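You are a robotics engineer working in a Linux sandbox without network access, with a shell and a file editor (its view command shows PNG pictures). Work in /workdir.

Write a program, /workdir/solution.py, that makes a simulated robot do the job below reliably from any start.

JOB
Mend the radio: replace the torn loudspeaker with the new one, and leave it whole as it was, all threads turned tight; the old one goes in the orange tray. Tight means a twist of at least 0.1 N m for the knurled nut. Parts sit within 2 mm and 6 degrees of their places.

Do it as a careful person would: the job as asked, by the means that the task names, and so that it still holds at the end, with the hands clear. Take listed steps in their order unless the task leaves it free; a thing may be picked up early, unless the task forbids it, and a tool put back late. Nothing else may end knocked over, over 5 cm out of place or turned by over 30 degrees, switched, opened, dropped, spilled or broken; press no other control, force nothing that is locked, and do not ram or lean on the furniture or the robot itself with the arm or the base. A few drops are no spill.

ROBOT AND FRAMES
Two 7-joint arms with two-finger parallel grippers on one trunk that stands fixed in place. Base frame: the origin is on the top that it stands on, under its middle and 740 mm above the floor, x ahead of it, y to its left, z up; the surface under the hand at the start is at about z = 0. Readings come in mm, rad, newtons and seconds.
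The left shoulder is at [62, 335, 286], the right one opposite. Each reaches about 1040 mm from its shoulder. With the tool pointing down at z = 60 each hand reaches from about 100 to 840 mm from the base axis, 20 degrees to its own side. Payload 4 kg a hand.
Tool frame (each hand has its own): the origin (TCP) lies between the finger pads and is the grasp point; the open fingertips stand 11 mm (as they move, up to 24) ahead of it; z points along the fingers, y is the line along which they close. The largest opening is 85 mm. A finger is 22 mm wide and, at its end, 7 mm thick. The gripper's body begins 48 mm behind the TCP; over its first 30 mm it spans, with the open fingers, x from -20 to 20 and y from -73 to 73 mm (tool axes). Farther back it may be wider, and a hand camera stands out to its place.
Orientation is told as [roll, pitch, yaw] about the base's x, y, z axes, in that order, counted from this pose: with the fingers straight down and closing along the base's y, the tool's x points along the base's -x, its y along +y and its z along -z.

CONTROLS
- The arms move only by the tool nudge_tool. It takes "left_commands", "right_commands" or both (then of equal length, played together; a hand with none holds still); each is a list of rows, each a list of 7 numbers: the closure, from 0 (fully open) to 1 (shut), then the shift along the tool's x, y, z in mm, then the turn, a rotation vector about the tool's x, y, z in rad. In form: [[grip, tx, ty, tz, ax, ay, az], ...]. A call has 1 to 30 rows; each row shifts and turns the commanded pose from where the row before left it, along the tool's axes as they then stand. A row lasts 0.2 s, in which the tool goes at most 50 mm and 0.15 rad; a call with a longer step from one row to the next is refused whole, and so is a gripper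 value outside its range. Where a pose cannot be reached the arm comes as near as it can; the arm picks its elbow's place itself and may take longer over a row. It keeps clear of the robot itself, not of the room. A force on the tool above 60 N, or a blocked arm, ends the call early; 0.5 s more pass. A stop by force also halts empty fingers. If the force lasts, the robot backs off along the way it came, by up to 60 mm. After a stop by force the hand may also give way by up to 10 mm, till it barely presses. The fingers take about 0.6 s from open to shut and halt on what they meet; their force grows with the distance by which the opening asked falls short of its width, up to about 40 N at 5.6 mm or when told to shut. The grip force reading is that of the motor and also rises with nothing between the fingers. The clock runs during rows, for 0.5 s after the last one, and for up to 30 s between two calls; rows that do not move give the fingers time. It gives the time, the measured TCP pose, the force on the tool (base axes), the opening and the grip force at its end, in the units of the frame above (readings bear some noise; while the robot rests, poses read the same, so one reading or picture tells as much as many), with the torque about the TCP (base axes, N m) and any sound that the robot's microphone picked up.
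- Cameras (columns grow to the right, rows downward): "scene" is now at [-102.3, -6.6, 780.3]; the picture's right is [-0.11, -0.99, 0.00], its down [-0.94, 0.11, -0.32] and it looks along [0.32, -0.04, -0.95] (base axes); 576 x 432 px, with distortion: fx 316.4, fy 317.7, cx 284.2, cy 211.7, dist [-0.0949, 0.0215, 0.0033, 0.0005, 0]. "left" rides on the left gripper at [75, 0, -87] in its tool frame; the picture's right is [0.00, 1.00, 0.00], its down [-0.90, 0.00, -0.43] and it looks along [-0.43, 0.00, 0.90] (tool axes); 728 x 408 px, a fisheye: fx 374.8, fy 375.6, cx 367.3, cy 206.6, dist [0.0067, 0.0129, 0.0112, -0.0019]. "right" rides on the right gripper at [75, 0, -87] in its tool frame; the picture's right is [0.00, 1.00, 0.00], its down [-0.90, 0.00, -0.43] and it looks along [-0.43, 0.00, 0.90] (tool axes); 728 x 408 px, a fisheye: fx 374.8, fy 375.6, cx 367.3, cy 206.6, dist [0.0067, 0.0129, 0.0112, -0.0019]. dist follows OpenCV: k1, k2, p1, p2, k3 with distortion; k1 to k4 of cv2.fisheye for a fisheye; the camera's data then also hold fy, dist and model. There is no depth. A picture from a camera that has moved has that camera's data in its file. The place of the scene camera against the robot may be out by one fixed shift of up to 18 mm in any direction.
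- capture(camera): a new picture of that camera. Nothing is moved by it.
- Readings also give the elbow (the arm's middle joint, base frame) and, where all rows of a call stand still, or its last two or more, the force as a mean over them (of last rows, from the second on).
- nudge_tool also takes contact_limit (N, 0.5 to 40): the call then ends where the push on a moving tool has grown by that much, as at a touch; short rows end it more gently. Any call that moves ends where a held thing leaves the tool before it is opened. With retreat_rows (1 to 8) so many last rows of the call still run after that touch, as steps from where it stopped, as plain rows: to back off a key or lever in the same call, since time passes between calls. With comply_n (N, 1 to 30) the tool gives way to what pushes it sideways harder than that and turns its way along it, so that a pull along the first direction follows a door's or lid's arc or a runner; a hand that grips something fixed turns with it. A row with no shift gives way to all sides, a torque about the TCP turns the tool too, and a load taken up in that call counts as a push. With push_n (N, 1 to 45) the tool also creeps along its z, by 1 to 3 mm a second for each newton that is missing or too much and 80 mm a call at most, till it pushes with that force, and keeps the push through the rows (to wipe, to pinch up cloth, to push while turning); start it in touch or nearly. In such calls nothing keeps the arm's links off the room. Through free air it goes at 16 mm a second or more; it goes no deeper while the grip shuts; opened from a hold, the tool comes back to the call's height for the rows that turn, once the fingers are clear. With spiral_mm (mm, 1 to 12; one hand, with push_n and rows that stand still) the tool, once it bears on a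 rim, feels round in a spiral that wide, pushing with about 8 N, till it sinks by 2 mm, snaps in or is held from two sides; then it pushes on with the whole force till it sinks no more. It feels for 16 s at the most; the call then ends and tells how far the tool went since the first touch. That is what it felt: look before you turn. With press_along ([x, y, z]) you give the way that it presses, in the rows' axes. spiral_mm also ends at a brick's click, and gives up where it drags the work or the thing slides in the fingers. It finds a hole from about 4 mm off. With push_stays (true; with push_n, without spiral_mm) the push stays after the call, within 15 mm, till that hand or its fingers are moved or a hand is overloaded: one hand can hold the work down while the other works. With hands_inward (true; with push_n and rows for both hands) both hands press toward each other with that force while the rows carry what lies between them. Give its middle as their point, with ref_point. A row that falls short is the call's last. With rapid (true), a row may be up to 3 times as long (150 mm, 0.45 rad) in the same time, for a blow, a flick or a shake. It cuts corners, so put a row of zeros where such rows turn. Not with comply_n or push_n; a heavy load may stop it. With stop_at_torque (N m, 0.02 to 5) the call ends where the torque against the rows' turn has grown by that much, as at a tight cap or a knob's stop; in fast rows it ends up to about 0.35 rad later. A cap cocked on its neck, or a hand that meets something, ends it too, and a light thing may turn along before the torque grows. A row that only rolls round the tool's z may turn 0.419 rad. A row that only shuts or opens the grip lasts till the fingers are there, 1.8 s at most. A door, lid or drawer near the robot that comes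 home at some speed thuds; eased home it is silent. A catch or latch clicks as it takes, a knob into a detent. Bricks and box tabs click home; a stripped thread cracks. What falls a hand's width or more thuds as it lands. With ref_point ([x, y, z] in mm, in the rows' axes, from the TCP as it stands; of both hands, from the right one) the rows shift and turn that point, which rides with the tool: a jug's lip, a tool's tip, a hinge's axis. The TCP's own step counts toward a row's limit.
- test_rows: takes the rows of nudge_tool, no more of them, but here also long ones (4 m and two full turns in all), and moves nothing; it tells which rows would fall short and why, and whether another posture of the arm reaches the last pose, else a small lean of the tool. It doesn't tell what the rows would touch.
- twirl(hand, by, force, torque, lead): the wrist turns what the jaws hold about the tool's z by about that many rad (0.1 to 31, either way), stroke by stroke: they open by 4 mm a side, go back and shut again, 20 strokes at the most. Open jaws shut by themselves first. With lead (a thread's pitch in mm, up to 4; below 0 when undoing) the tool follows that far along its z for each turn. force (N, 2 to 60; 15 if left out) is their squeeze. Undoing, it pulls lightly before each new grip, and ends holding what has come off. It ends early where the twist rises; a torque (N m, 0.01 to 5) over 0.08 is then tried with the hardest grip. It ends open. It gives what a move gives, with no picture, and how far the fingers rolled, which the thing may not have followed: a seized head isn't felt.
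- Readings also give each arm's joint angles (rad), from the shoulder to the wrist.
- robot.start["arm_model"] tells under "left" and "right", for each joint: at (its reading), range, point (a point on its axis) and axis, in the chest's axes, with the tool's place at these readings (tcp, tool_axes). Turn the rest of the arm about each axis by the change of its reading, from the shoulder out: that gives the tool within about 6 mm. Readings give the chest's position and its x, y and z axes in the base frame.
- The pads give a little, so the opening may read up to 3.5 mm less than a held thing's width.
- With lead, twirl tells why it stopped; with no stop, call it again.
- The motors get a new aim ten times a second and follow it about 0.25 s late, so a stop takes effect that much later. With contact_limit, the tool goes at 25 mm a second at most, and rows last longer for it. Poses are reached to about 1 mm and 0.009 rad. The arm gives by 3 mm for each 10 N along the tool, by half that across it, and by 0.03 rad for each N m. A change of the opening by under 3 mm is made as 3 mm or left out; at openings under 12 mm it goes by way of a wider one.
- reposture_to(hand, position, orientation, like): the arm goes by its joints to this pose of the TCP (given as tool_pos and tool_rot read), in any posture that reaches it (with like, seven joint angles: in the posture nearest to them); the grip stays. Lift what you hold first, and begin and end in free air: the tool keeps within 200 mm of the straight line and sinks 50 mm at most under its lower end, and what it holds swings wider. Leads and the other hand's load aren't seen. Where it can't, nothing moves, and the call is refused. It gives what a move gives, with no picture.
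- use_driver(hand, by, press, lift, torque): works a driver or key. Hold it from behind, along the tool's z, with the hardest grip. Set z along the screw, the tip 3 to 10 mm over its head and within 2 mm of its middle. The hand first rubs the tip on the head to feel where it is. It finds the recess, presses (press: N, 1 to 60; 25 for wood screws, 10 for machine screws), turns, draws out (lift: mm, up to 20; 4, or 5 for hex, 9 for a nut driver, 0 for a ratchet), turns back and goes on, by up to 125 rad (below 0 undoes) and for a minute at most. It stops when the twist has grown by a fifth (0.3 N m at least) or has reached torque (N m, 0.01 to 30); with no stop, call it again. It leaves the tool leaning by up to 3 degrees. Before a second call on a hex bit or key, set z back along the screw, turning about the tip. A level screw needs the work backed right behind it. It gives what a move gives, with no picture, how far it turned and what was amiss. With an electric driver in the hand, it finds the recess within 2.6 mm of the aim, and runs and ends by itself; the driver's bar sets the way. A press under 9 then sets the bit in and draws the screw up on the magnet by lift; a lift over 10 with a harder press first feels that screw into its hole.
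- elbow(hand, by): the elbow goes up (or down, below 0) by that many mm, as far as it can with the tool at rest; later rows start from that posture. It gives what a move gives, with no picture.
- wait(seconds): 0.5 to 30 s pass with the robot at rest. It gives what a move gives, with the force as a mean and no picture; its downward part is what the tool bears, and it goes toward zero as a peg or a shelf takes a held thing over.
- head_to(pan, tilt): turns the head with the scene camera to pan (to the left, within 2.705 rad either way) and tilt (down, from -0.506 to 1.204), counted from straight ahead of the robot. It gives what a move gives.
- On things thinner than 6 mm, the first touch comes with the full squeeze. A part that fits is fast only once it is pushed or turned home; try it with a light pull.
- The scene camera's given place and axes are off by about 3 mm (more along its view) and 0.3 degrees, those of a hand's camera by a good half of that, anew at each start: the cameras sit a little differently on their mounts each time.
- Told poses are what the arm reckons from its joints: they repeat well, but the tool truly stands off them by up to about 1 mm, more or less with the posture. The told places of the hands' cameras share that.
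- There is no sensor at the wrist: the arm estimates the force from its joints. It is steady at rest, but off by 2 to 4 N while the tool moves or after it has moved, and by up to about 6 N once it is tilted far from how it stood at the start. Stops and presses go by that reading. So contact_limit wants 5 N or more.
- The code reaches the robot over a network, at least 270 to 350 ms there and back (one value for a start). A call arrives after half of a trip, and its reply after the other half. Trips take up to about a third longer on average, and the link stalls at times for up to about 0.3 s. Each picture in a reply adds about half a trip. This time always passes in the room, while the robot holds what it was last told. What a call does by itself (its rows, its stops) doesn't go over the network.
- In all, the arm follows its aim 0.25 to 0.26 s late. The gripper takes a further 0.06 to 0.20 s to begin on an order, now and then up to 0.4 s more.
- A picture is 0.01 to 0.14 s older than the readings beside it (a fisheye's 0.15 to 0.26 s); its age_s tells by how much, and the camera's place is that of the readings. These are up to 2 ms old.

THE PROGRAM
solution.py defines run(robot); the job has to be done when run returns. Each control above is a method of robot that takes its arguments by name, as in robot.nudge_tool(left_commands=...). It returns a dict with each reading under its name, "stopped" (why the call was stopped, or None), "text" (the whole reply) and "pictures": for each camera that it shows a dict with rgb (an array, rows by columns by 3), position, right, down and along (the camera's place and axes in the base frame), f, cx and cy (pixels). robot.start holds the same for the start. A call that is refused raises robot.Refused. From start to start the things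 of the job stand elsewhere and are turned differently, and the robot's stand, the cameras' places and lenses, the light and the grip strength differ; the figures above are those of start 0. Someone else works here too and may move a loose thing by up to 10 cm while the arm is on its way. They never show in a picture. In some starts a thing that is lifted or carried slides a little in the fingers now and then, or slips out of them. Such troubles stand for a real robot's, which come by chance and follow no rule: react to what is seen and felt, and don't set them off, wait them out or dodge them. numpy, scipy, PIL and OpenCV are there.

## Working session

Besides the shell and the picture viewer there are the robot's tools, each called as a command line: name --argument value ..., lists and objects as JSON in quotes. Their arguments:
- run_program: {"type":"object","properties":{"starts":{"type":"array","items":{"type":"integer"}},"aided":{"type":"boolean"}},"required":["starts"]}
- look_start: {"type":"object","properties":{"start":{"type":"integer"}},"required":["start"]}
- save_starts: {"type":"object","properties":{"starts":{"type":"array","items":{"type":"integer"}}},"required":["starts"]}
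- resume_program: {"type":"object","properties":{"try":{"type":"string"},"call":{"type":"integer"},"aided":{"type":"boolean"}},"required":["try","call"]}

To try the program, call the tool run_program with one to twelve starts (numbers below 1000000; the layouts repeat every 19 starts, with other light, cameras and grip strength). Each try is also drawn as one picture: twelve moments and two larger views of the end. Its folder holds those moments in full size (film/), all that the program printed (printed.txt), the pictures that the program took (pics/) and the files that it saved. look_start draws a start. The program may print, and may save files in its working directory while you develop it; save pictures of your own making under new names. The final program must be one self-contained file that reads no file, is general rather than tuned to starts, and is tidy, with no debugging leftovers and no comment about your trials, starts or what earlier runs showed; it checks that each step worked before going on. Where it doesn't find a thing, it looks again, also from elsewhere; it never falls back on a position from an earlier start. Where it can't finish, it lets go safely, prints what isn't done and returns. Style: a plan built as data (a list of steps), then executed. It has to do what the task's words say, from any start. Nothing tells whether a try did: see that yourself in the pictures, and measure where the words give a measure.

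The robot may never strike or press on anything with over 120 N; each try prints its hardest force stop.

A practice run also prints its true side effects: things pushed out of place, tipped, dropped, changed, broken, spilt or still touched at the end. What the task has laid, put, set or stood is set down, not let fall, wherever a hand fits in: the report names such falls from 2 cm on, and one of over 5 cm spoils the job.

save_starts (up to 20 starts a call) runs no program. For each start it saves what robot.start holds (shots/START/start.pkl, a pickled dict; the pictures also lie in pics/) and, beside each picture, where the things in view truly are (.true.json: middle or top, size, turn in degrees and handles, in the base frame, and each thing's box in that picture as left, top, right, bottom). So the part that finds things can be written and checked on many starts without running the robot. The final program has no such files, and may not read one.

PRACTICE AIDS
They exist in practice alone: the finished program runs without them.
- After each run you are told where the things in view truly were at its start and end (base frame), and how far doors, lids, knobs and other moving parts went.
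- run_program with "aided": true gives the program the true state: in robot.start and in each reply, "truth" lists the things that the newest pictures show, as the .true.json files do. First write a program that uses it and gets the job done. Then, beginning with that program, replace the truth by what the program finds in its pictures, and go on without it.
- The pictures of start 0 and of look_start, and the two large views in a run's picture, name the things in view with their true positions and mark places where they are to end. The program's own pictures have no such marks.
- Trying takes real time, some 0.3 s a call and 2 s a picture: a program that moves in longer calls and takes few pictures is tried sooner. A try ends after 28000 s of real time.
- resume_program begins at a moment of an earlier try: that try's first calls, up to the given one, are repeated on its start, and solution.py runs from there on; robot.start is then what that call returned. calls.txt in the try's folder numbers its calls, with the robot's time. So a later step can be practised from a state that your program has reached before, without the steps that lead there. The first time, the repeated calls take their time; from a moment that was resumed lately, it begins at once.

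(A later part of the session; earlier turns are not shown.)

```bash
cd /workdir && ls -la . src dev && wc -l src/*.py && cat src/a_kin.py src/b_body.py
```

```text
.:
total 132
drwxr-xr-x 10 agent agent  4096 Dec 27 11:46 .
drwxr-xr-x 22 root  root   4096 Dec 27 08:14 ..
drwxr-xr-x  2 agent agent  4096 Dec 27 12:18 __pycache__
drwxr-xr-x  2 agent agent  4096 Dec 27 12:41 dev
drwxr-xr-x  3 agent agent  4096 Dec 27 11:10 old
drwxr-xr-x  2 agent agent  4096 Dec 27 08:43 pics
drwxr-xr-x 35 agent agent  4096 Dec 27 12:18 runs
drwxr-xr-x 59 agent agent  4096 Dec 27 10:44 shots
-rw-r--r--  1 agent agent 93924 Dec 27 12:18 solution.py
drwxr-xr-x  2 agent agent  4096 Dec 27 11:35 src
drwxr-xr-x  3 agent agent  4096 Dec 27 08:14 start0

dev:
total 240
drwxr-xr-x  2 agent agent 4096 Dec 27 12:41 .
drwxr-xr-x 10 agent agent 4096 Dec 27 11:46 ..
-rw-r--r--  1 agent agent 1302 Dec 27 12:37 b1.py
-rw-r--r--  1 agent agent 4192 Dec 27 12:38 b2.py
-rw-r--r--  1 agent agent 2501 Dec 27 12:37 ba.py
-rw-r--r--  1 agent agent 5522 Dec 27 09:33 base.py
-rw-r--r--  1 agent agent  905 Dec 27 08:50 cam.py
-rw-r--r--  1 agent agent 1115 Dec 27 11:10 common.py
-rw-r--r--  1 agent agent  278 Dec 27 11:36 d1.py
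-rw-r--r--  1 agent agent 1364 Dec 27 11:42 d2.py
-rw-r--r--  1 agent agent  302 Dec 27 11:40 d3.py
-rw-r--r--  1 agent agent  861 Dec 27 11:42 d4.py
-rw-r--r--  1 agent agent  960 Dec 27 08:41 e1.py
-rw-r--r--  1 agent agent 1990 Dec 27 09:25 e10.py
-rw-r--r--  1 agent agent 2588 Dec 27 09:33 e11.py
-rw-r--r--  1 agent agent 1697 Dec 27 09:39 e12.py
-rw-r--r--  1 agent agent 1942 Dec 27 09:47 e13.py
-rw-r--r--  1 agent agent 2093 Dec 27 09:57 e14.py
-rw-r--r--  1 agent agent  879 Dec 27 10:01 e15.py
-rw-r--r--  1 agent agent 1439 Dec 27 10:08 e16.py
-rw-r--r--  1 agent agent  843 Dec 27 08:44 e2.py
-rw-r--r--  1 agent agent  613 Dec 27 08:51 e3.py
-rw-r--r--  1 agent agent  777 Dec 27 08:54 e4.py
-rw-r--r--  1 agent agent  874 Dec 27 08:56 e5.py
-rw-r--r--  1 agent agent 1373 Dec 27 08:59 e6.py
-rw-r--r--  1 agent agent 1068 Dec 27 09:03 e7.py
-rw-r--r--  1 agent agent  576 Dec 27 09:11 e8.py
-rw-r--r--  1 agent agent 2499 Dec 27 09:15 e9.py
-rw-r--r--  1 agent agent 2971 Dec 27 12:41 ev.py
-rw-r--r--  1 agent agent 4726 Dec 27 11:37 fake.py
-rw-r--r--  1 agent agent 2331 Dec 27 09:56 kin0.py
-rw-r--r--  1 agent agent  799 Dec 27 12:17 lg.py
-rw-r--r--  1 agent agent  267 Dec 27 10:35 lib.py
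-rwxr-xr-x  1 agent agent  239 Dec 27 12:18 mk.sh
-rw-r--r--  1 agent agent  898 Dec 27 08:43 mont.py
-rw-r--r--  1 agent agent 1898 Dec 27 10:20 ov.py
-rw-r--r--  1 agent agent 3084 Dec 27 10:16 p1.py
-rw-r--r--  1 agent agent 2246 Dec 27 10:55 p2.py
-rw-r--r--  1 agent agent 1417 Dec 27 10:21 pr.py
-rw-r--r--  1 agent agent 1308 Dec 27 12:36 rc.py
-rw-r--r--  1 agent agent 1227 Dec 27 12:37 rc2.py
-rw-r--r--  1 agent agent  883 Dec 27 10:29 rect.py
-rw-r--r--  1 agent agent 2209 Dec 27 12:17 sh.py
-rw-r--r--  1 agent agent  710 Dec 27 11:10 t1.py
-rw-r--r--  1 agent agent 1295 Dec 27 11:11 t2.py
-rw-r--r--  1 agent agent  980 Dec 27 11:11 t3.py
-rw-r--r--  1 agent agent 1190 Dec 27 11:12 t4.py
-rw-r--r--  1 agent agent  874 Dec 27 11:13 t5.py
-rw-r--r--  1 agent agent  731 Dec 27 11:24 t6.py
-rw-r--r--  1 agent agent  757 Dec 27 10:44 truths.py
-rw-r--r--  1 agent agent 1667 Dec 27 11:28 v1.py
-rw-r--r--  1 agent agent 1076 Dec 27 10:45 v2.py
-rw-r--r--  1 agent agent  808 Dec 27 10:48 v3.py
-rw-r--r--  1 agent agent 2306 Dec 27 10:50 v4.py
-rw-r--r--  1 agent agent 4556 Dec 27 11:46 wrap.py
-rw-r--r--  1 agent agent  924 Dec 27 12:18 x1.py

src:
total 112
drwxr-xr-x  2 agent agent  4096 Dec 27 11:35 .
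drwxr-xr-x 10 agent agent  4096 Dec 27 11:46 ..
-rw-r--r--  1 agent agent  5626 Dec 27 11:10 a_kin.py
-rw-r--r--  1 agent agent  4125 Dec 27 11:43 b_body.py
-rw-r--r--  1 agent agent  5270 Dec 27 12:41 c_shapes.py
-rw-r--r--  1 agent agent 11624 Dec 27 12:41 d_vision.py
-rw-r--r--  1 agent agent  7037 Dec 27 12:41 e_world.py
-rw-r--r--  1 agent agent 21351 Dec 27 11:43 f_plan.py
-rw-r--r--  1 agent agent  6202 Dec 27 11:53 g_rig.py
-rw-r--r--  1 agent agent 27755 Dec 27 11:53 h_job.py
  140 src/a_kin.py
   92 src/b_body.py
   96 src/c_shapes.py
  200 src/d_vision.py
  151 src/e_world.py
  394 src/f_plan.py
  129 src/g_rig.py
  573 src/h_job.py
 1775 total
import copy
import itertools
import math
from dataclasses import dataclass, replace

import cv2
import numpy as np
from scipy.ndimage import gaussian_filter1d
from scipy.spatial.transform import Rotation

HANDS = ("left", "right")
OTHER = {"left": "right", "right": "left"}
SIDE = {"left": 1, "right": -1}
DOWN = np.diag([-1.0, 1.0, -1.0])


class Trouble(Exception):
    """A step could not be done."""


# ---------------------------------------------------------------- geometry
# A pose is [x, y, z, yaw, lean_x, lean_y]: the tool points down, is turned by yaw and is then
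# leant, the wrist going toward (lean_x, lean_y) by the length of that vector in rad.
# A place is [x, y, z, yaw]: the middle of an upright thing's underside, and the way of its length.

def wrap(angle, period=2 * math.pi):
    return (angle + period / 2) % period - period / 2


def heading(angle):
    return np.array([math.cos(angle), math.sin(angle)])


def turn_z(angle):
    c, s = math.cos(angle), math.sin(angle)
    return np.array([[c, -s, 0.0], [s, c, 0.0], [0.0, 0.0, 1.0]])


def pose_of(xy, z, yaw, lean=(0.0, 0.0)):
    return np.array([xy[0], xy[1], z, yaw, lean[0], lean[1]], float)


def at_height(pose, z):
    return pose_of(pose, z, pose[3], pose[4:])


def raised(pose, by):
    return at_height(pose, pose[2] + by)


def axes_of(poses):
    """Tool axes (as columns) of one pose or of several."""
    poses = np.asarray(poses, float)
    zero = np.zeros_like(poses[..., 0])
    lean = Rotation.from_rotvec(np.stack([-poses[..., 5], poses[..., 4], zero], -1))
    yaw = Rotation.from_rotvec(np.stack([zero, zero, poses[..., 3]], -1))
    return (lean * yaw).as_matrix() @ DOWN


def pose_from(position, axes):
    back = -axes[:, 2]
    flat = math.hypot(back[0], back[1])
    lean = back[:2] * math.atan2(flat, back[2]) / max(flat, 1e-9)
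    upright = Rotation.from_rotvec([lean[1], -lean[0], 0.0]).as_matrix() @ axes @ DOWN
    return pose_of(position, position[2], math.atan2(upright[1, 0], upright[0, 0]), lean)


def between(a, b, step, turn):
    """Poses along the straight way from a (left out) to b."""
    d = b - a
    n = max(np.linalg.norm(d[:3]) / step, (abs(d[3]) + np.linalg.norm(d[4:])) / turn)
    n = max(1, math.ceil(n - 1e-9))
    return a + d * (np.arange(1, n + 1) / n)[:, None]


def tip_depth(width):
    """How far the fingertips stand ahead of the TCP at this opening."""
    return math.sqrt(57.0 ** 2 - (width / 2 - 6.0) ** 2) - 32.8


class Arm:
    """Kinematics of one arm, which spreads a motion over its joints by least squares."""

    def __init__(self, hand, model, chest):
        self.hand = hand
        self.home = np.array(model["at"], float)
        self.limits = np.array(model["range"], float)
        self.points = np.array(model["point"], float) + chest
        self.axes = np.array(model["axis"], float)
        self.axes /= np.linalg.norm(self.axes, axis=1)[:, None]
        self.tcp = np.array(model["tcp"], float) + chest
        self.tool = np.array(model["tool_axes"], float).T
        self.skew = np.array([np.cross(np.eye(3), axis) for axis in self.axes])
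        self.skew2 = self.skew @ self.skew
        self.shoulder = np.array([*self.points[0, :2], self.points[1, 2]])

    def middle_yaw(self, xy):
        """The tool's yaw over that point when the last joint is in the middle of its range."""
        return SIDE[self.hand] * math.pi + math.atan2(xy[1] - self.shoulder[1], xy[0] - self.shoulder[0])

    def yaws(self, xy, anchor, step):
        """The yaws that the wrist allows over that point, in steps from the anchor."""
        middle = self.middle_yaw(xy)
        return np.arange(anchor + math.ceil((middle - 3.0 - anchor) / step) * step, middle + 3.0, step)

    def room(self, joints):
        return np.minimum(joints - self.limits[:, 0], self.limits[:, 1] - joints)

    def forward(self, joints):
        """Joint points, joint axes, TCP and tool axes."""
        d = (joints - self.home)[:, None, None]
        turns = np.eye(3) + np.sin(d) * self.skew + (1 - np.cos(d)) * self.skew2
        chain = np.empty((8, 3, 3))
        chain[0] = np.eye(3)
        for i in range(7):
            chain[i + 1] = chain[i] @ turns[i]
        links = np.diff(np.vstack([self.points, self.tcp]), axis=0)
        points = self.points[0] + np.cumsum(np.einsum("nij,nj->ni", chain[1:], links), 0)
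        axes = np.einsum("nij,nj->ni", chain[:7], self.axes)
        return np.vstack([self.points[0], points[:6]]), axes, points[6], chain[7] @ self.tool

    def follow(self, joints, poses, room):
        """Joint angles and joint points along the poses; None where a joint nears its limit."""
        states, frames = [], []
        points, axes, tcp, tool = self.forward(joints)
        for pose, aim in zip(poses, axes_of(poses)):
            for _ in range(2):
                e = aim @ tool.T
                error = np.r_[(pose[:3] - tcp) / 1000,
                              (e[2, 1] - e[1, 2]) / 2, (e[0, 2] - e[2, 0]) / 2, (e[1, 0] - e[0, 1]) / 2]
                arms = (tcp - points) / 1000
                swing = axes[:, [1, 2, 0]] * arms[:, [2, 0, 1]] - axes[:, [2, 0, 1]] * arms[:, [1, 2, 0]]
                jacobian = np.hstack([swing, axes])
                joints = joints + jacobian @ np.linalg.solve(jacobian.T @ jacobian + 1e-6 * np.eye(6), error)
                points, axes, tcp, tool = self.forward(joints)
            if np.any(self.room(joints) < room) or np.linalg.norm(pose[:3] - tcp) > 5:
                return None
            states.append(joints)
            frames.append(points)
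        return np.array(states), np.array(frames)


# ---------------------------------------------------------------- clearances
# The robot is a cloud of spheres [x, y, z, radius]; what stands in the room is boxes and drums.

def mirrored(rows):
    return rows + [(x, -y, z, r) for x, y, z, r in rows]


def finger_spheres(width):
    y, tip = width / 2, tip_depth(width)
    rows = [(x, y + 3.8, tip - up, 4.2) for x in (-7.2, 0.0, 7.2) for up in (4.2, 11.0)]
    rows += [(x, y + 6.0, tip - up, 7.5) for x in (-5.0, 5.0) for up in (20.0, 31.0)]
    rows += [(x, y + out, tip - up, 12.0) for x in (-7.0, 7.0) for out, up in ((12.0, 46.0), (22.0, 56.0))]
    return np.array(mirrored(rows))


def palm_spheres(width):
    knuckle = 45.0 + width / 8
    rows = mirrored([(0, knuckle, -58, 20), (0, knuckle, -78, 20), (0, 24, -66, 22), (0, 20, -92, 26),
                     (54, 29, -156, 24), (20, 20, -158, 26)])
    rows += [(0, 0, -66, 22), (0, 0, -112, 39), (0, 0, -140, 41), (-36, 0, -92, 21),
             (78, 0, -98, 23), (54, 0, -110, 13), (58, 0, -158, 24)]
    rows += [(0, 0, -z, 42) for z in (175, 205, 235, 265, 295)]
    return np.array(rows, float)


def hand_spheres(width):
    return np.vstack([finger_spheres(width), palm_spheres(width)])


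def link_spheres(frames):
    """Spheres along the upper arm and the forearm, for joint points of shape (n, 7, 3)."""
    parts = []
    for a, b, count, radius in ((1, 3, 11, 52.0), (3, 5, 9, 48.0)):
        share = np.linspace(0, 1, count)[None, :, None]
        centres = frames[:, a, None] * (1 - share) + frames[:, b, None] * share
        parts.append(np.concatenate([centres, np.full((len(frames), count, 1), radius)], 2))
    return np.concatenate(parts, 1)


def carried(spheres, poses):
    """Spheres given in the tool's frame, in the base frame at each of the poses."""
    centres = np.einsum("nij,kj->nki", axes_of(poses), spheres[:, :3]) + poses[:, None, :3]
    return np.concatenate([centres, np.broadcast_to(spheres[:, 3:], centres.shape[:2] + (1,))], 2)


def rod(a, b, radius):
    count = math.ceil(math.dist(a, b) / (0.7 * radius)) + 1
    return np.c_[np.linspace(a, b, count), np.full(count, radius)]


def box(xy, yaw, length, width, bottom, top, rounding=0.0):
    """An upright box with rounded upright edges; a drum is a box that is all rounding."""
    return (xy[0], xy[1], (bottom + top) / 2, math.cos(yaw), math.sin(yaw),
            length / 2 - rounding, width / 2 - rounding, (top - bottom) / 2, rounding)


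def drum(xy, radius, bottom, top):
    return box(xy, 0.0, 2 * radius, 2 * radius, bottom, top, radius)


def corners(solid):
    x, y, z, cos, sin, *half, rounding = solid
    signs = np.array(list(itertools.product((-1, 1), repeat=3)))
    return (x, y, z) + signs * np.add(half, (rounding, rounding, 0)) @ turn_z(math.atan2(sin, cos)).T


def gap_to_boxes(spheres, boxes):
    """The least gap of each row of spheres (n, k, 4) to the boxes."""
    if not len(boxes) or not spheres.shape[1]:
        return np.full(len(spheres), np.inf)
    b = np.asarray(boxes, np.float32)
    s = spheres.astype(np.float32)[..., None]
    dx, dy = s[:, :, 0] - b[:, 0], s[:, :, 1] - b[:, 1]
    u = np.abs(dx * b[:, 3] + dy * b[:, 4]) - b[:, 5]
    v = np.abs(dy * b[:, 3] - dx * b[:, 4]) - b[:, 6]
    side = np.hypot(np.maximum(u, 0), np.maximum(v, 0)) + np.minimum(np.maximum(u, v), 0) - b[:, 8]
    up = np.abs(s[:, :, 2] - b[:, 2]) - b[:, 7]
    gap = np.hypot(np.maximum(side, 0), np.maximum(up, 0)) + np.minimum(np.maximum(side, up), 0)
    return (gap - s[:, :, 3]).min((1, 2))


def gap_to_spheres(spheres, others):
    a, b = spheres.astype(np.float32), others.astype(np.float32)
    square = (a[..., :3] ** 2).sum(-1)[..., None] + (b[:, :3] ** 2).sum(-1) - 2 * a[..., :3] @ b[:, :3].T
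    return (np.sqrt(np.maximum(square, 0)) - a[..., 3:] - b[:, 3]).min((1, 2))


MAST = np.vstack([rod((0, 0, 110), (-150, 0, 760), 22), [(-130, 0, 800, 75)]])
STAND = [drum((0, 0), 52, 0, 62), box((0, 0), 0, 176, 60, 66, 112, 8), box((-45, 0), 0, 90, 60, 66, 150, 8),
         *[drum((60, 330 * side), radius, z, 286) for side in SIDE.values() for radius, z in ((48, 0), (58, 85))]]
```

```bash
cd /workdir && cat src/c_shapes.py src/d_vision.py
```

```text
# ---------------------------------------------------------------- what the things look like
# An outline is rows of [x, y, z, nx, ny, contrast, side]: points on a thing's edges with their
# outward normals. The contrast is 1 where the inside is brighter, -1 where it is darker and 0 where
# it may be either. Some edges show only on the side that is near to the camera, or far from it.

NEAR, FAR = 1, -1


def edge(a, b, normal, contrast=0, side=0, step=5.0):
    count = max(2, round(math.dist(a, b) / step))
    share = (np.arange(count)[:, None] + 0.5) / count
    points = np.array(a, float) * (1 - share) + np.array(b, float) * share
    return np.c_[points, np.tile([*normal, contrast, side], (count, 1))]


def circle(radius, z, contrast=0, side=0, x=0.0, count=32):
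    angles = np.arange(count) * 2 * math.pi / count
    normals = np.c_[np.cos(angles), np.sin(angles)]
    return np.c_[normals * radius + (x, 0), np.full(count, z), normals, np.tile([contrast, side], (count, 1))]


def rectangle(length, width, z, contrast=0, side=0, x=0.0, y=0.0, corner=1.0, step=5.0):
    a, b = length / 2, width / 2
    rows = [edge((corner - a, s * b, z), (a - corner, s * b, z), (0, s), contrast, side, step) for s in (-1, 1)]
    rows += [edge((s * a, corner - b, z), (s * a, b - corner, z), (s, 0), contrast, side, step / 2) for s in (-1, 1)]
    return np.vstack(rows) + (x, y, 0, 0, 0, 0, 0)


def placed(outline, place):
    turn = turn_z(place[3])
    return np.c_[outline[:, :3] @ turn.T + place[:3], outline[:, 3:5] @ turn[:2, :2].T, outline[:, 5:]]


def ear(end):
    return np.vstack([edge((end * 28, s * 6.15, 3.8), (end * 37.5, s * 6.15, 3.8), (0, s), step=1.6) for s in (-1, 1)]
                     + [edge((end * 39.1, -4.5, 4), (end * 39.1, 4.5, 4), (end, 0), step=1.2),
                        circle(2.1, 4, -1, x=end * 33, count=12)])


@dataclass(frozen=True, eq=False)
class Thing:
    name: str
    length: float
    width: float          # what the fingers close on
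    height: float
    corner: float         # radius of its corners, seen from above
    outline: np.ndarray
    period: float = 0.0   # the turn after which it looks the same; 0 if it is round
    keyed: bool = False   # whether it has to go back turned as it was
    end: int = 0          # the shaft that it belongs on
    seat: float = 0.0     # height of its underside in the radio
    entry: float = 0.0    # height of its underside where it may first touch on its way in
    bite: float = 0.0     # height of the fingertips above its underside in a grip
    tint: tuple = ()      # the range of its colour's warmth against the table's, if it is told by that


SHAFTS = {-1: "volume", 1: "tuning"}
SHAFT, SHAFT_TOP = 70.0, 58.0
THREAD_TOP, THREAD_PITCH = 42.0, 1.0
PANEL_TOP, KNOB_TOP = 36.0, 64.0
TRAY_FLOOR = 4.0
LEAFLET_LEAN = 157.0

KNOBS = {end: Thing(f"{name} knob", 24, 24, 16, 12, np.vstack([
    circle(8.1, 16, 1), circle(11.7, 14.3, side=FAR, count=24), circle(11.6, 0, side=NEAR, count=24)]),
    keyed=True, end=end, seat=48, entry=SHAFT_TOP, bite=2.5) for end, name in SHAFTS.items()}
NUTS = {end: Thing(f"{name} nut", 20.6, 19.4, 8, 9.7, np.vstack([
    circle(9.4, 8.3), circle(4.45, 8.3, count=16), circle(9.5, 0, side=NEAR, count=16)]),
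    end=end, seat=PANEL_TOP, entry=SHAFT_TOP, bite=1.8) for end, name in SHAFTS.items()}
PANEL = Thing("front panel", 190, 58, 14, 9, np.vstack([
    rectangle(190, 58, 14, corner=10), circle(21.3, 14, -1, count=24),
    rectangle(26.8, 46.2, 14, -1, x=40.9, step=4)]), 2 * math.pi, True, seat=22, entry=SHAFT_TOP - 10, bite=3.0)
RING = Thing("clamp ring with the grille", 78, 50.4, 12, 22, np.vstack([
    ear(-1), ear(1), circle(24.9, 6, side=FAR, count=24), circle(19.9, 12.3, side=NEAR, count=24)]),
    math.pi, True, seat=27, entry=36, bite=-1.1)
OLD_SPEAKER, NEW_SPEAKER = (Thing(f"{age} loudspeaker", 46, 46, 23, 23, np.vstack([
    circle(19.8, 23, -1, count=48), circle(23, 23, side=FAR, count=32)]), seat=4, entry=16, bite=18.5)
    for age in ("torn", "new"))
RADIO = Thing("radio", 190, 58, 39, 9, np.vstack([
    rectangle(190, 58, 21.8, corner=10, step=8), rectangle(190, 58, 0, side=NEAR, corner=10, step=12),
    rectangle(185.7, 53.7, 21.8, -1, corner=10, step=10), rectangle(20.3, 22.4, 20, 1, x=50, y=-2, step=3),
    edge((-40, -20, 5.6), (-40, 20, 5.6), (1, 0), step=2),
    *[circle(radius, z, x=end * SHAFT, count=count) for end in SHAFTS for radius, z, count in ((8.15, 34, 28), (1.9, 58, 8))]]),
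    2 * math.pi, True, bite=9.0)
SOCKET = np.vstack([circle(15, 10.5, count=24), *[rectangle(7.7, 3.6, 13, 1, x=end * 19, corner=0.3, step=2) for end in SHAFTS]])
TRAY = Thing("orange tray", 110, 90, 26, 8, np.vstack([
    rectangle(110, 90, 25.6, side=FAR, corner=8), rectangle(109.5, 89.5, 3, side=NEAR, corner=8)]),
    math.pi, tint=(0.45, 9.0))
TRAY_RIM = rectangle(104.4, 84.4, 25.6, -1, corner=8)
LEAFLET = Thing("leaflet", 420, 195, 265, 0, np.vstack([
    edge((-205, 0, 0), (205, 0, 0), (0, -1), step=12),
    edge((-205, LEAFLET_LEAN, 265), (205, LEAFLET_LEAN, 265), (0, 1), step=24),
    *[edge((s * 210, LEAFLET_LEAN * k - 5, 265 * k), (s * 210, LEAFLET_LEAN * k + 5, 265 * k), (s, 0))
      for s in (-1, 1) for k in np.linspace(0.05, 0.95, 8)]]), 2 * math.pi, tint=(0.045, 0.4))


# ---------------------------------------------------------------- seeing

@dataclass
class Sighting:
    place: np.ndarray
    score: float = 0.0    # share of the edges in view that the picture bears out
    seen: float = 0.0     # share of the edges that are in view


def weakest_share(normals, part, whole):
    """The share that some edges have of others, in the direction that they fix the least."""
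    part, whole = (normals.T * weights @ normals for weights in (part, whole))
    return float(np.linalg.eigvals(np.linalg.solve(whole + 0.01 * np.eye(2), part)).real.min())


class View:
    """A picture with its camera, and the part of it that is not hidden."""

    def __init__(self, picture, shift):
        self.picture = picture
        self.rgb = picture["rgb"].astype(np.float32)
        self.origin = np.array(picture["position"], float) + shift
        self.axes = np.array([picture["right"], picture["down"], picture["along"]], float).T
        self.clear = np.zeros(self.rgb.shape[:2], np.uint8)
        self.clear[3:-3, 3:-3] = 1

    def project(self, points):
        p, k = self.picture, self.picture["dist"]
        x, y, z = np.moveaxis((points - self.origin) @ self.axes, -1, 0)
        if p["model"] == "fisheye":
            r = np.hypot(x, y) + 1e-9
            t = np.minimum(np.arctan2(r, z), 1.6)
            s = t * (1 + k[0] * t ** 2 + k[1] * t ** 4 + k[2] * t ** 6 + k[3] * t ** 8) / r
            u, v = x * s, y * s
        else:
            z = np.maximum(z, np.hypot(x, y) / 1.8 + 1e-9)
            a, b = x / z, y / z
            r2 = a * a + b * b
            s = 1 + k[0] * r2 + k[1] * r2 ** 2 + k[4] * r2 ** 3
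            u = a * s + 2 * k[2] * a * b + k[3] * (r2 + 2 * a * a)
            v = b * s + k[2] * (r2 + 2 * b * b) + 2 * k[3] * a * b
        return np.stack([p["cx"] + p["f"] * u, p["cy"] + p["fy"] * v], -1).astype(np.float32)

    def sample(self, image, points, how=cv2.INTER_LINEAR):
        """The image's values at a table of points."""
        return cv2.remap(image, self.project(points), None, how)

    def grain(self, point):
        """The size of a pixel at that point, in mm."""
        return np.linalg.norm(point - self.origin) / self.picture["f"]

    def hiding(self, spheres=(), hulls=()):
        """A copy of the view that is blind behind these spheres and convex bodies."""
        view = copy.copy(self)
        view.clear = self.clear.copy()
        shapes = [np.concatenate([np.linspace(a, b, 6) for a, b in itertools.combinations(h, 2)]) for h in hulls]
        for *centre, radius in spheres:
            ray = centre - self.origin
            distance = np.linalg.norm(ray)
            if distance > radius + 12 and ray @ self.axes[:, 2] > 0:
                u = np.cross(ray, self.axes[:, 0] + self.axes[:, 1] / 3)
                u /= np.linalg.norm(u)
                rim = RIM @ [u, np.cross(ray / distance, u)]
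                shapes.append(centre + rim * radius / math.sqrt(1 - (radius / distance) ** 2))
        for points in shapes:
            ahead = points[(points - self.origin) @ self.axes[:, 2] > 0]
            if len(ahead) > 2:
                cv2.fillConvexPoly(view.clear, cv2.convexHull(self.project(ahead).round().astype(np.int32)), 0)
        return view

    def tinted(self, low, high):
        """A copy of the view in which what is well lit and by so much warmer than the table is white."""
        red, green, blue = np.moveaxis(np.log(cv2.GaussianBlur(self.rgb, (0, 0), 0.8) + 8), -1, 0)
        grid = np.stack(np.meshgrid(np.arange(-50, 230, 5.0), np.arange(-280, 280, 5.0), [0.0]), -1)[:, :, 0]
        clear = self.sample(self.clear, grid, cv2.INTER_NEAREST) > 0
        light, warmth = (image - np.median(self.sample(image, grid)[clear]) for image in (green, red - blue))
        soft = 0.03 + abs(low) / 2
        match = np.clip(np.minimum(warmth - low, high - warmth) / soft + 0.5, 0, 1) * np.clip(4 * light + 4, 0, 1)
        match = cv2.morphologyEx(match, cv2.MORPH_OPEN, np.ones((3, 3), np.uint8))
        match = cv2.morphologyEx(match, cv2.MORPH_CLOSE, cv2.getStructuringElement(cv2.MORPH_ELLIPSE, (7, 7)))
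        view = copy.copy(self)
        view.rgb = np.dstack([60 + 180 * match] * 3).astype(np.float32)
        return view

    def visible(self, outline):
        """Which of the edges face the camera, and which of these are in view."""
        toward = np.sum((self.origin - outline[:, :3])[:, :2] * outline[:, 3:5], 1)
        facing = outline[:, 6] * (toward - 15) >= 0
        return facing, facing & (self.sample(self.clear, outline[None, :, :3], cv2.INTER_NEAREST)[0] > 0)

    def edge_fields(self, image, centre, z, cell, half):
        """How edges lie in the picture as seen from above at height z: two signed and two unsigned fields."""
        steps = np.arange(-half, half + 1) * cell
        grid = np.stack([*np.meshgrid(centre[0] + steps, centre[1] + steps, indexing="ij"),
                         np.full((len(steps),) * 2, z)], -1)
        flat = self.sample(image, grid)
        clear = cv2.erode(self.sample(self.clear, grid, cv2.INTER_NEAREST), np.ones((3, 3), np.uint8))
        gx, gy = (cv2.Sobel(flat, -1, *order, scale=1 / 8) * clear[..., None] for order in ((0, 1), (1, 0)))
        xx, yy, xy = (gx * gx).mean(2), (gy * gy).mean(2), (gx * gy).mean(2)
        power = xx + yy + 0.035 ** 2
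        size = np.sqrt(power)
        return [gx.mean(2) / size, gy.mean(2) / size, (xx - yy) / power, 2 * xy / power, clear.astype(np.float32)]

    def search(self, outline, place, reach, yaws):
        """The few places within reach of that one where the outline matches best."""
        radius = np.hypot(outline[:, 0], outline[:, 1]).max()
        grain = self.grain(place[:3])
        cell = max(1.2 * grain, radius / 90, reach / 130)
        span = math.ceil(reach / cell)
        half = span + math.ceil(radius / cell) + 1
        image = np.log(cv2.GaussianBlur(self.rgb, (0, 0), 0.6 * cell / grain) + 14)
        fields = {z: self.edge_fields(image, place, place[2] + z, cell, half) for z in np.unique(outline[:, 2])}
        best = np.full((2 * span + 1,) * 2, -1.0, np.float32)
        best_yaw = np.zeros(best.shape)
        for yaw in yaws:
            facing = self.visible(placed(outline, (*place[:3], yaw)))[0]
            total, seen = np.zeros_like(best), np.zeros_like(best)
            for x, y, z, nx, ny, contrast, _ in placed(outline[facing], (0, 0, 0, yaw)).tolist():
                i, j = half - span + round(x / cell), half - span + round(y / cell)
                gx, gy, along, across, clear = (f[i:i + len(best), j:j + len(best)] for f in fields[z])
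                if contrast:
                    total -= contrast * nx * gx + contrast * ny * gy
                else:
                    total += (nx * nx - ny * ny) * along + 2 * nx * ny * across
                seen += clear
            total /= np.maximum(seen, 0.6 * facing.sum(), dtype=np.float32)
            best_yaw[total > best] = yaw
            best = np.maximum(best, total)
        places = []
        while len(places) < 5 and best.max() > 0.1:
            i, j = np.unravel_index(best.argmax(), best.shape)
            places.append(np.array([place[0] + (i - span) * cell, place[1] + (j - span) * cell,
                                    place[2], best_yaw[i, j]]))
            cv2.circle(best, (int(j), int(i)), max(3, round(min(radius, reach) / 4 / cell)), -1.0, -1)
        return places

    def edge_offsets(self, rows, grain, window):
        """For each edge, how far along its normal the picture shows it, and how clearly (0 to 1)."""
        step = grain / 2
        t = np.arange(-round(window / step) - 4, round(window / step) + 5) * step
        normal = np.c_[rows[:, 3:5], np.zeros(len(rows))]
        line = rows[:, None, :3] + normal[:, None] * t[None, :, None]
        aside = np.cross(normal, (0, 0, grain))[:, None]
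        left, middle, right = (gaussian_filter1d(self.sample(self.rgb, line + s * aside, cv2.INTER_CUBIC), 1.1, 1)
                               for s in (-1, 0, 1))
        profile = (left + middle + right) / 3
        slope = 2 * np.gradient(profile, axis=1)
        strength = np.where(rows[:, 5:6] == 0, np.sqrt((slope ** 2).mean(2)), -rows[:, 5:6] * slope.mean(2))
        before, here, after = strength[:, 3:-5], strength[:, 4:-4], strength[:, 5:-3]
        peaks = np.where((here >= before) & (here > after), np.maximum(here, 0), 0)
        pick = np.arange(len(rows)), (np.sqrt(peaks) * np.exp(-(t[4:-4] / window) ** 2)).argmax(1)
        bend = np.minimum(before[pick] - 2 * here[pick] + after[pick], -1e-6)
        offset = t[4:-4][pick[1]] + step * np.clip((before[pick] - after[pick]) / (2 * bend), -0.5, 0.5)
        sideways = np.sqrt((((right - left) / 2) ** 2).mean(2))[:, 4:-4][pick]
        noise = 1.5 + 0.02 * profile.mean(2)[:, 4:-4][pick]
        return offset, peaks[pick] ** 2 / (peaks[pick] ** 2 + 2 * sideways ** 2 + noise ** 2)

    def fit(self, outline, place, turns=True, rises=False):
        """Pull the outline onto the picture's edges."""
        place = np.array(place, float)
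        grain = self.grain(place[:3] + (0, 0, np.median(outline[:, 2])))
        stiffness = np.diag([0.02, 0.02, 0.02 if rises else 1e12, 0.02 if turns else 1e12])
        for pixels in (5, 4, 3, 2.5, 2.5):
            whole = placed(outline, place)
            facing, seen = self.visible(whole)
            if seen.sum() < 8:
                return Sighting(place)
            rows = whole[seen]
            offset, clarity = self.edge_offsets(rows, grain, pixels * grain)
            lever, ray, normals = rows[:, :2] - place[:2], rows[:, :3] - self.origin, rows[:, 3:5]
            effect = np.c_[normals, np.sum(ray[:, :2] * normals, 1) / -ray[:, 2],
                           lever[:, 0] * normals[:, 1] - lever[:, 1] * normals[:, 0]]
            change = np.zeros(4)
            for scale in (pixels / 2, pixels / 4, 0.6, 0.6):
                weight = clarity / (1 + ((offset - effect @ change) / (scale * grain)) ** 2)
                change = np.linalg.solve(effect.T * weight @ effect + stiffness, effect.T * weight @ offset)
            place += change * (1, 1, rises, turns)
        support = clarity * np.exp(-((offset - effect @ change) / (0.25 + grain)) ** 2)
        return Sighting(place, weakest_share(normals, support, 1.0), weakest_share(whole[:, 3:5], seen, facing))

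    def best_match(self, thing, outline, place, reach, twist):
        """The most convincing fit of the outline within that reach and twist of the place."""
        view, pattern, by_tint = self, outline, thing.tint and self.picture["model"] != "fisheye"
        if by_tint:
            view, pattern = self.tinted(*thing.tint), thing.outline * (1, 1, 1, 1, 1, 0, 1) + (0, 0, 0, 0, 0, 1, 0)
        twist = min(twist, thing.period / 2)
        steps = math.ceil(twist * thing.length / 2 / max(2.5 * self.grain(place[:3]), reach / 40))
        yaws = place[3] + np.linspace(-twist, twist, 2 * steps + 1)
        fits = [self.fit(outline, guess, thing.period > 0) for guess in view.search(pattern, place, reach, yaws)]
        for fit in fits if by_tint else ():
            points = placed(outline, fit.place)[None, :, :3]
            points = 0.8 * points + 0.2 * points.mean(1)
            inside = self.sample(view.rgb, points)[self.sample(self.clear, points, cv2.INTER_NEAREST) > 0]
            fit.score *= np.sum(inside > 110) / max(inside.size, 1)
        return max(fits, key=lambda fit: fit.score * min(1.0, fit.seen / 0.5), default=Sighting(place))


RIM = np.array([heading(a) for a in np.arange(14) * 2 * math.pi / 14])
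```

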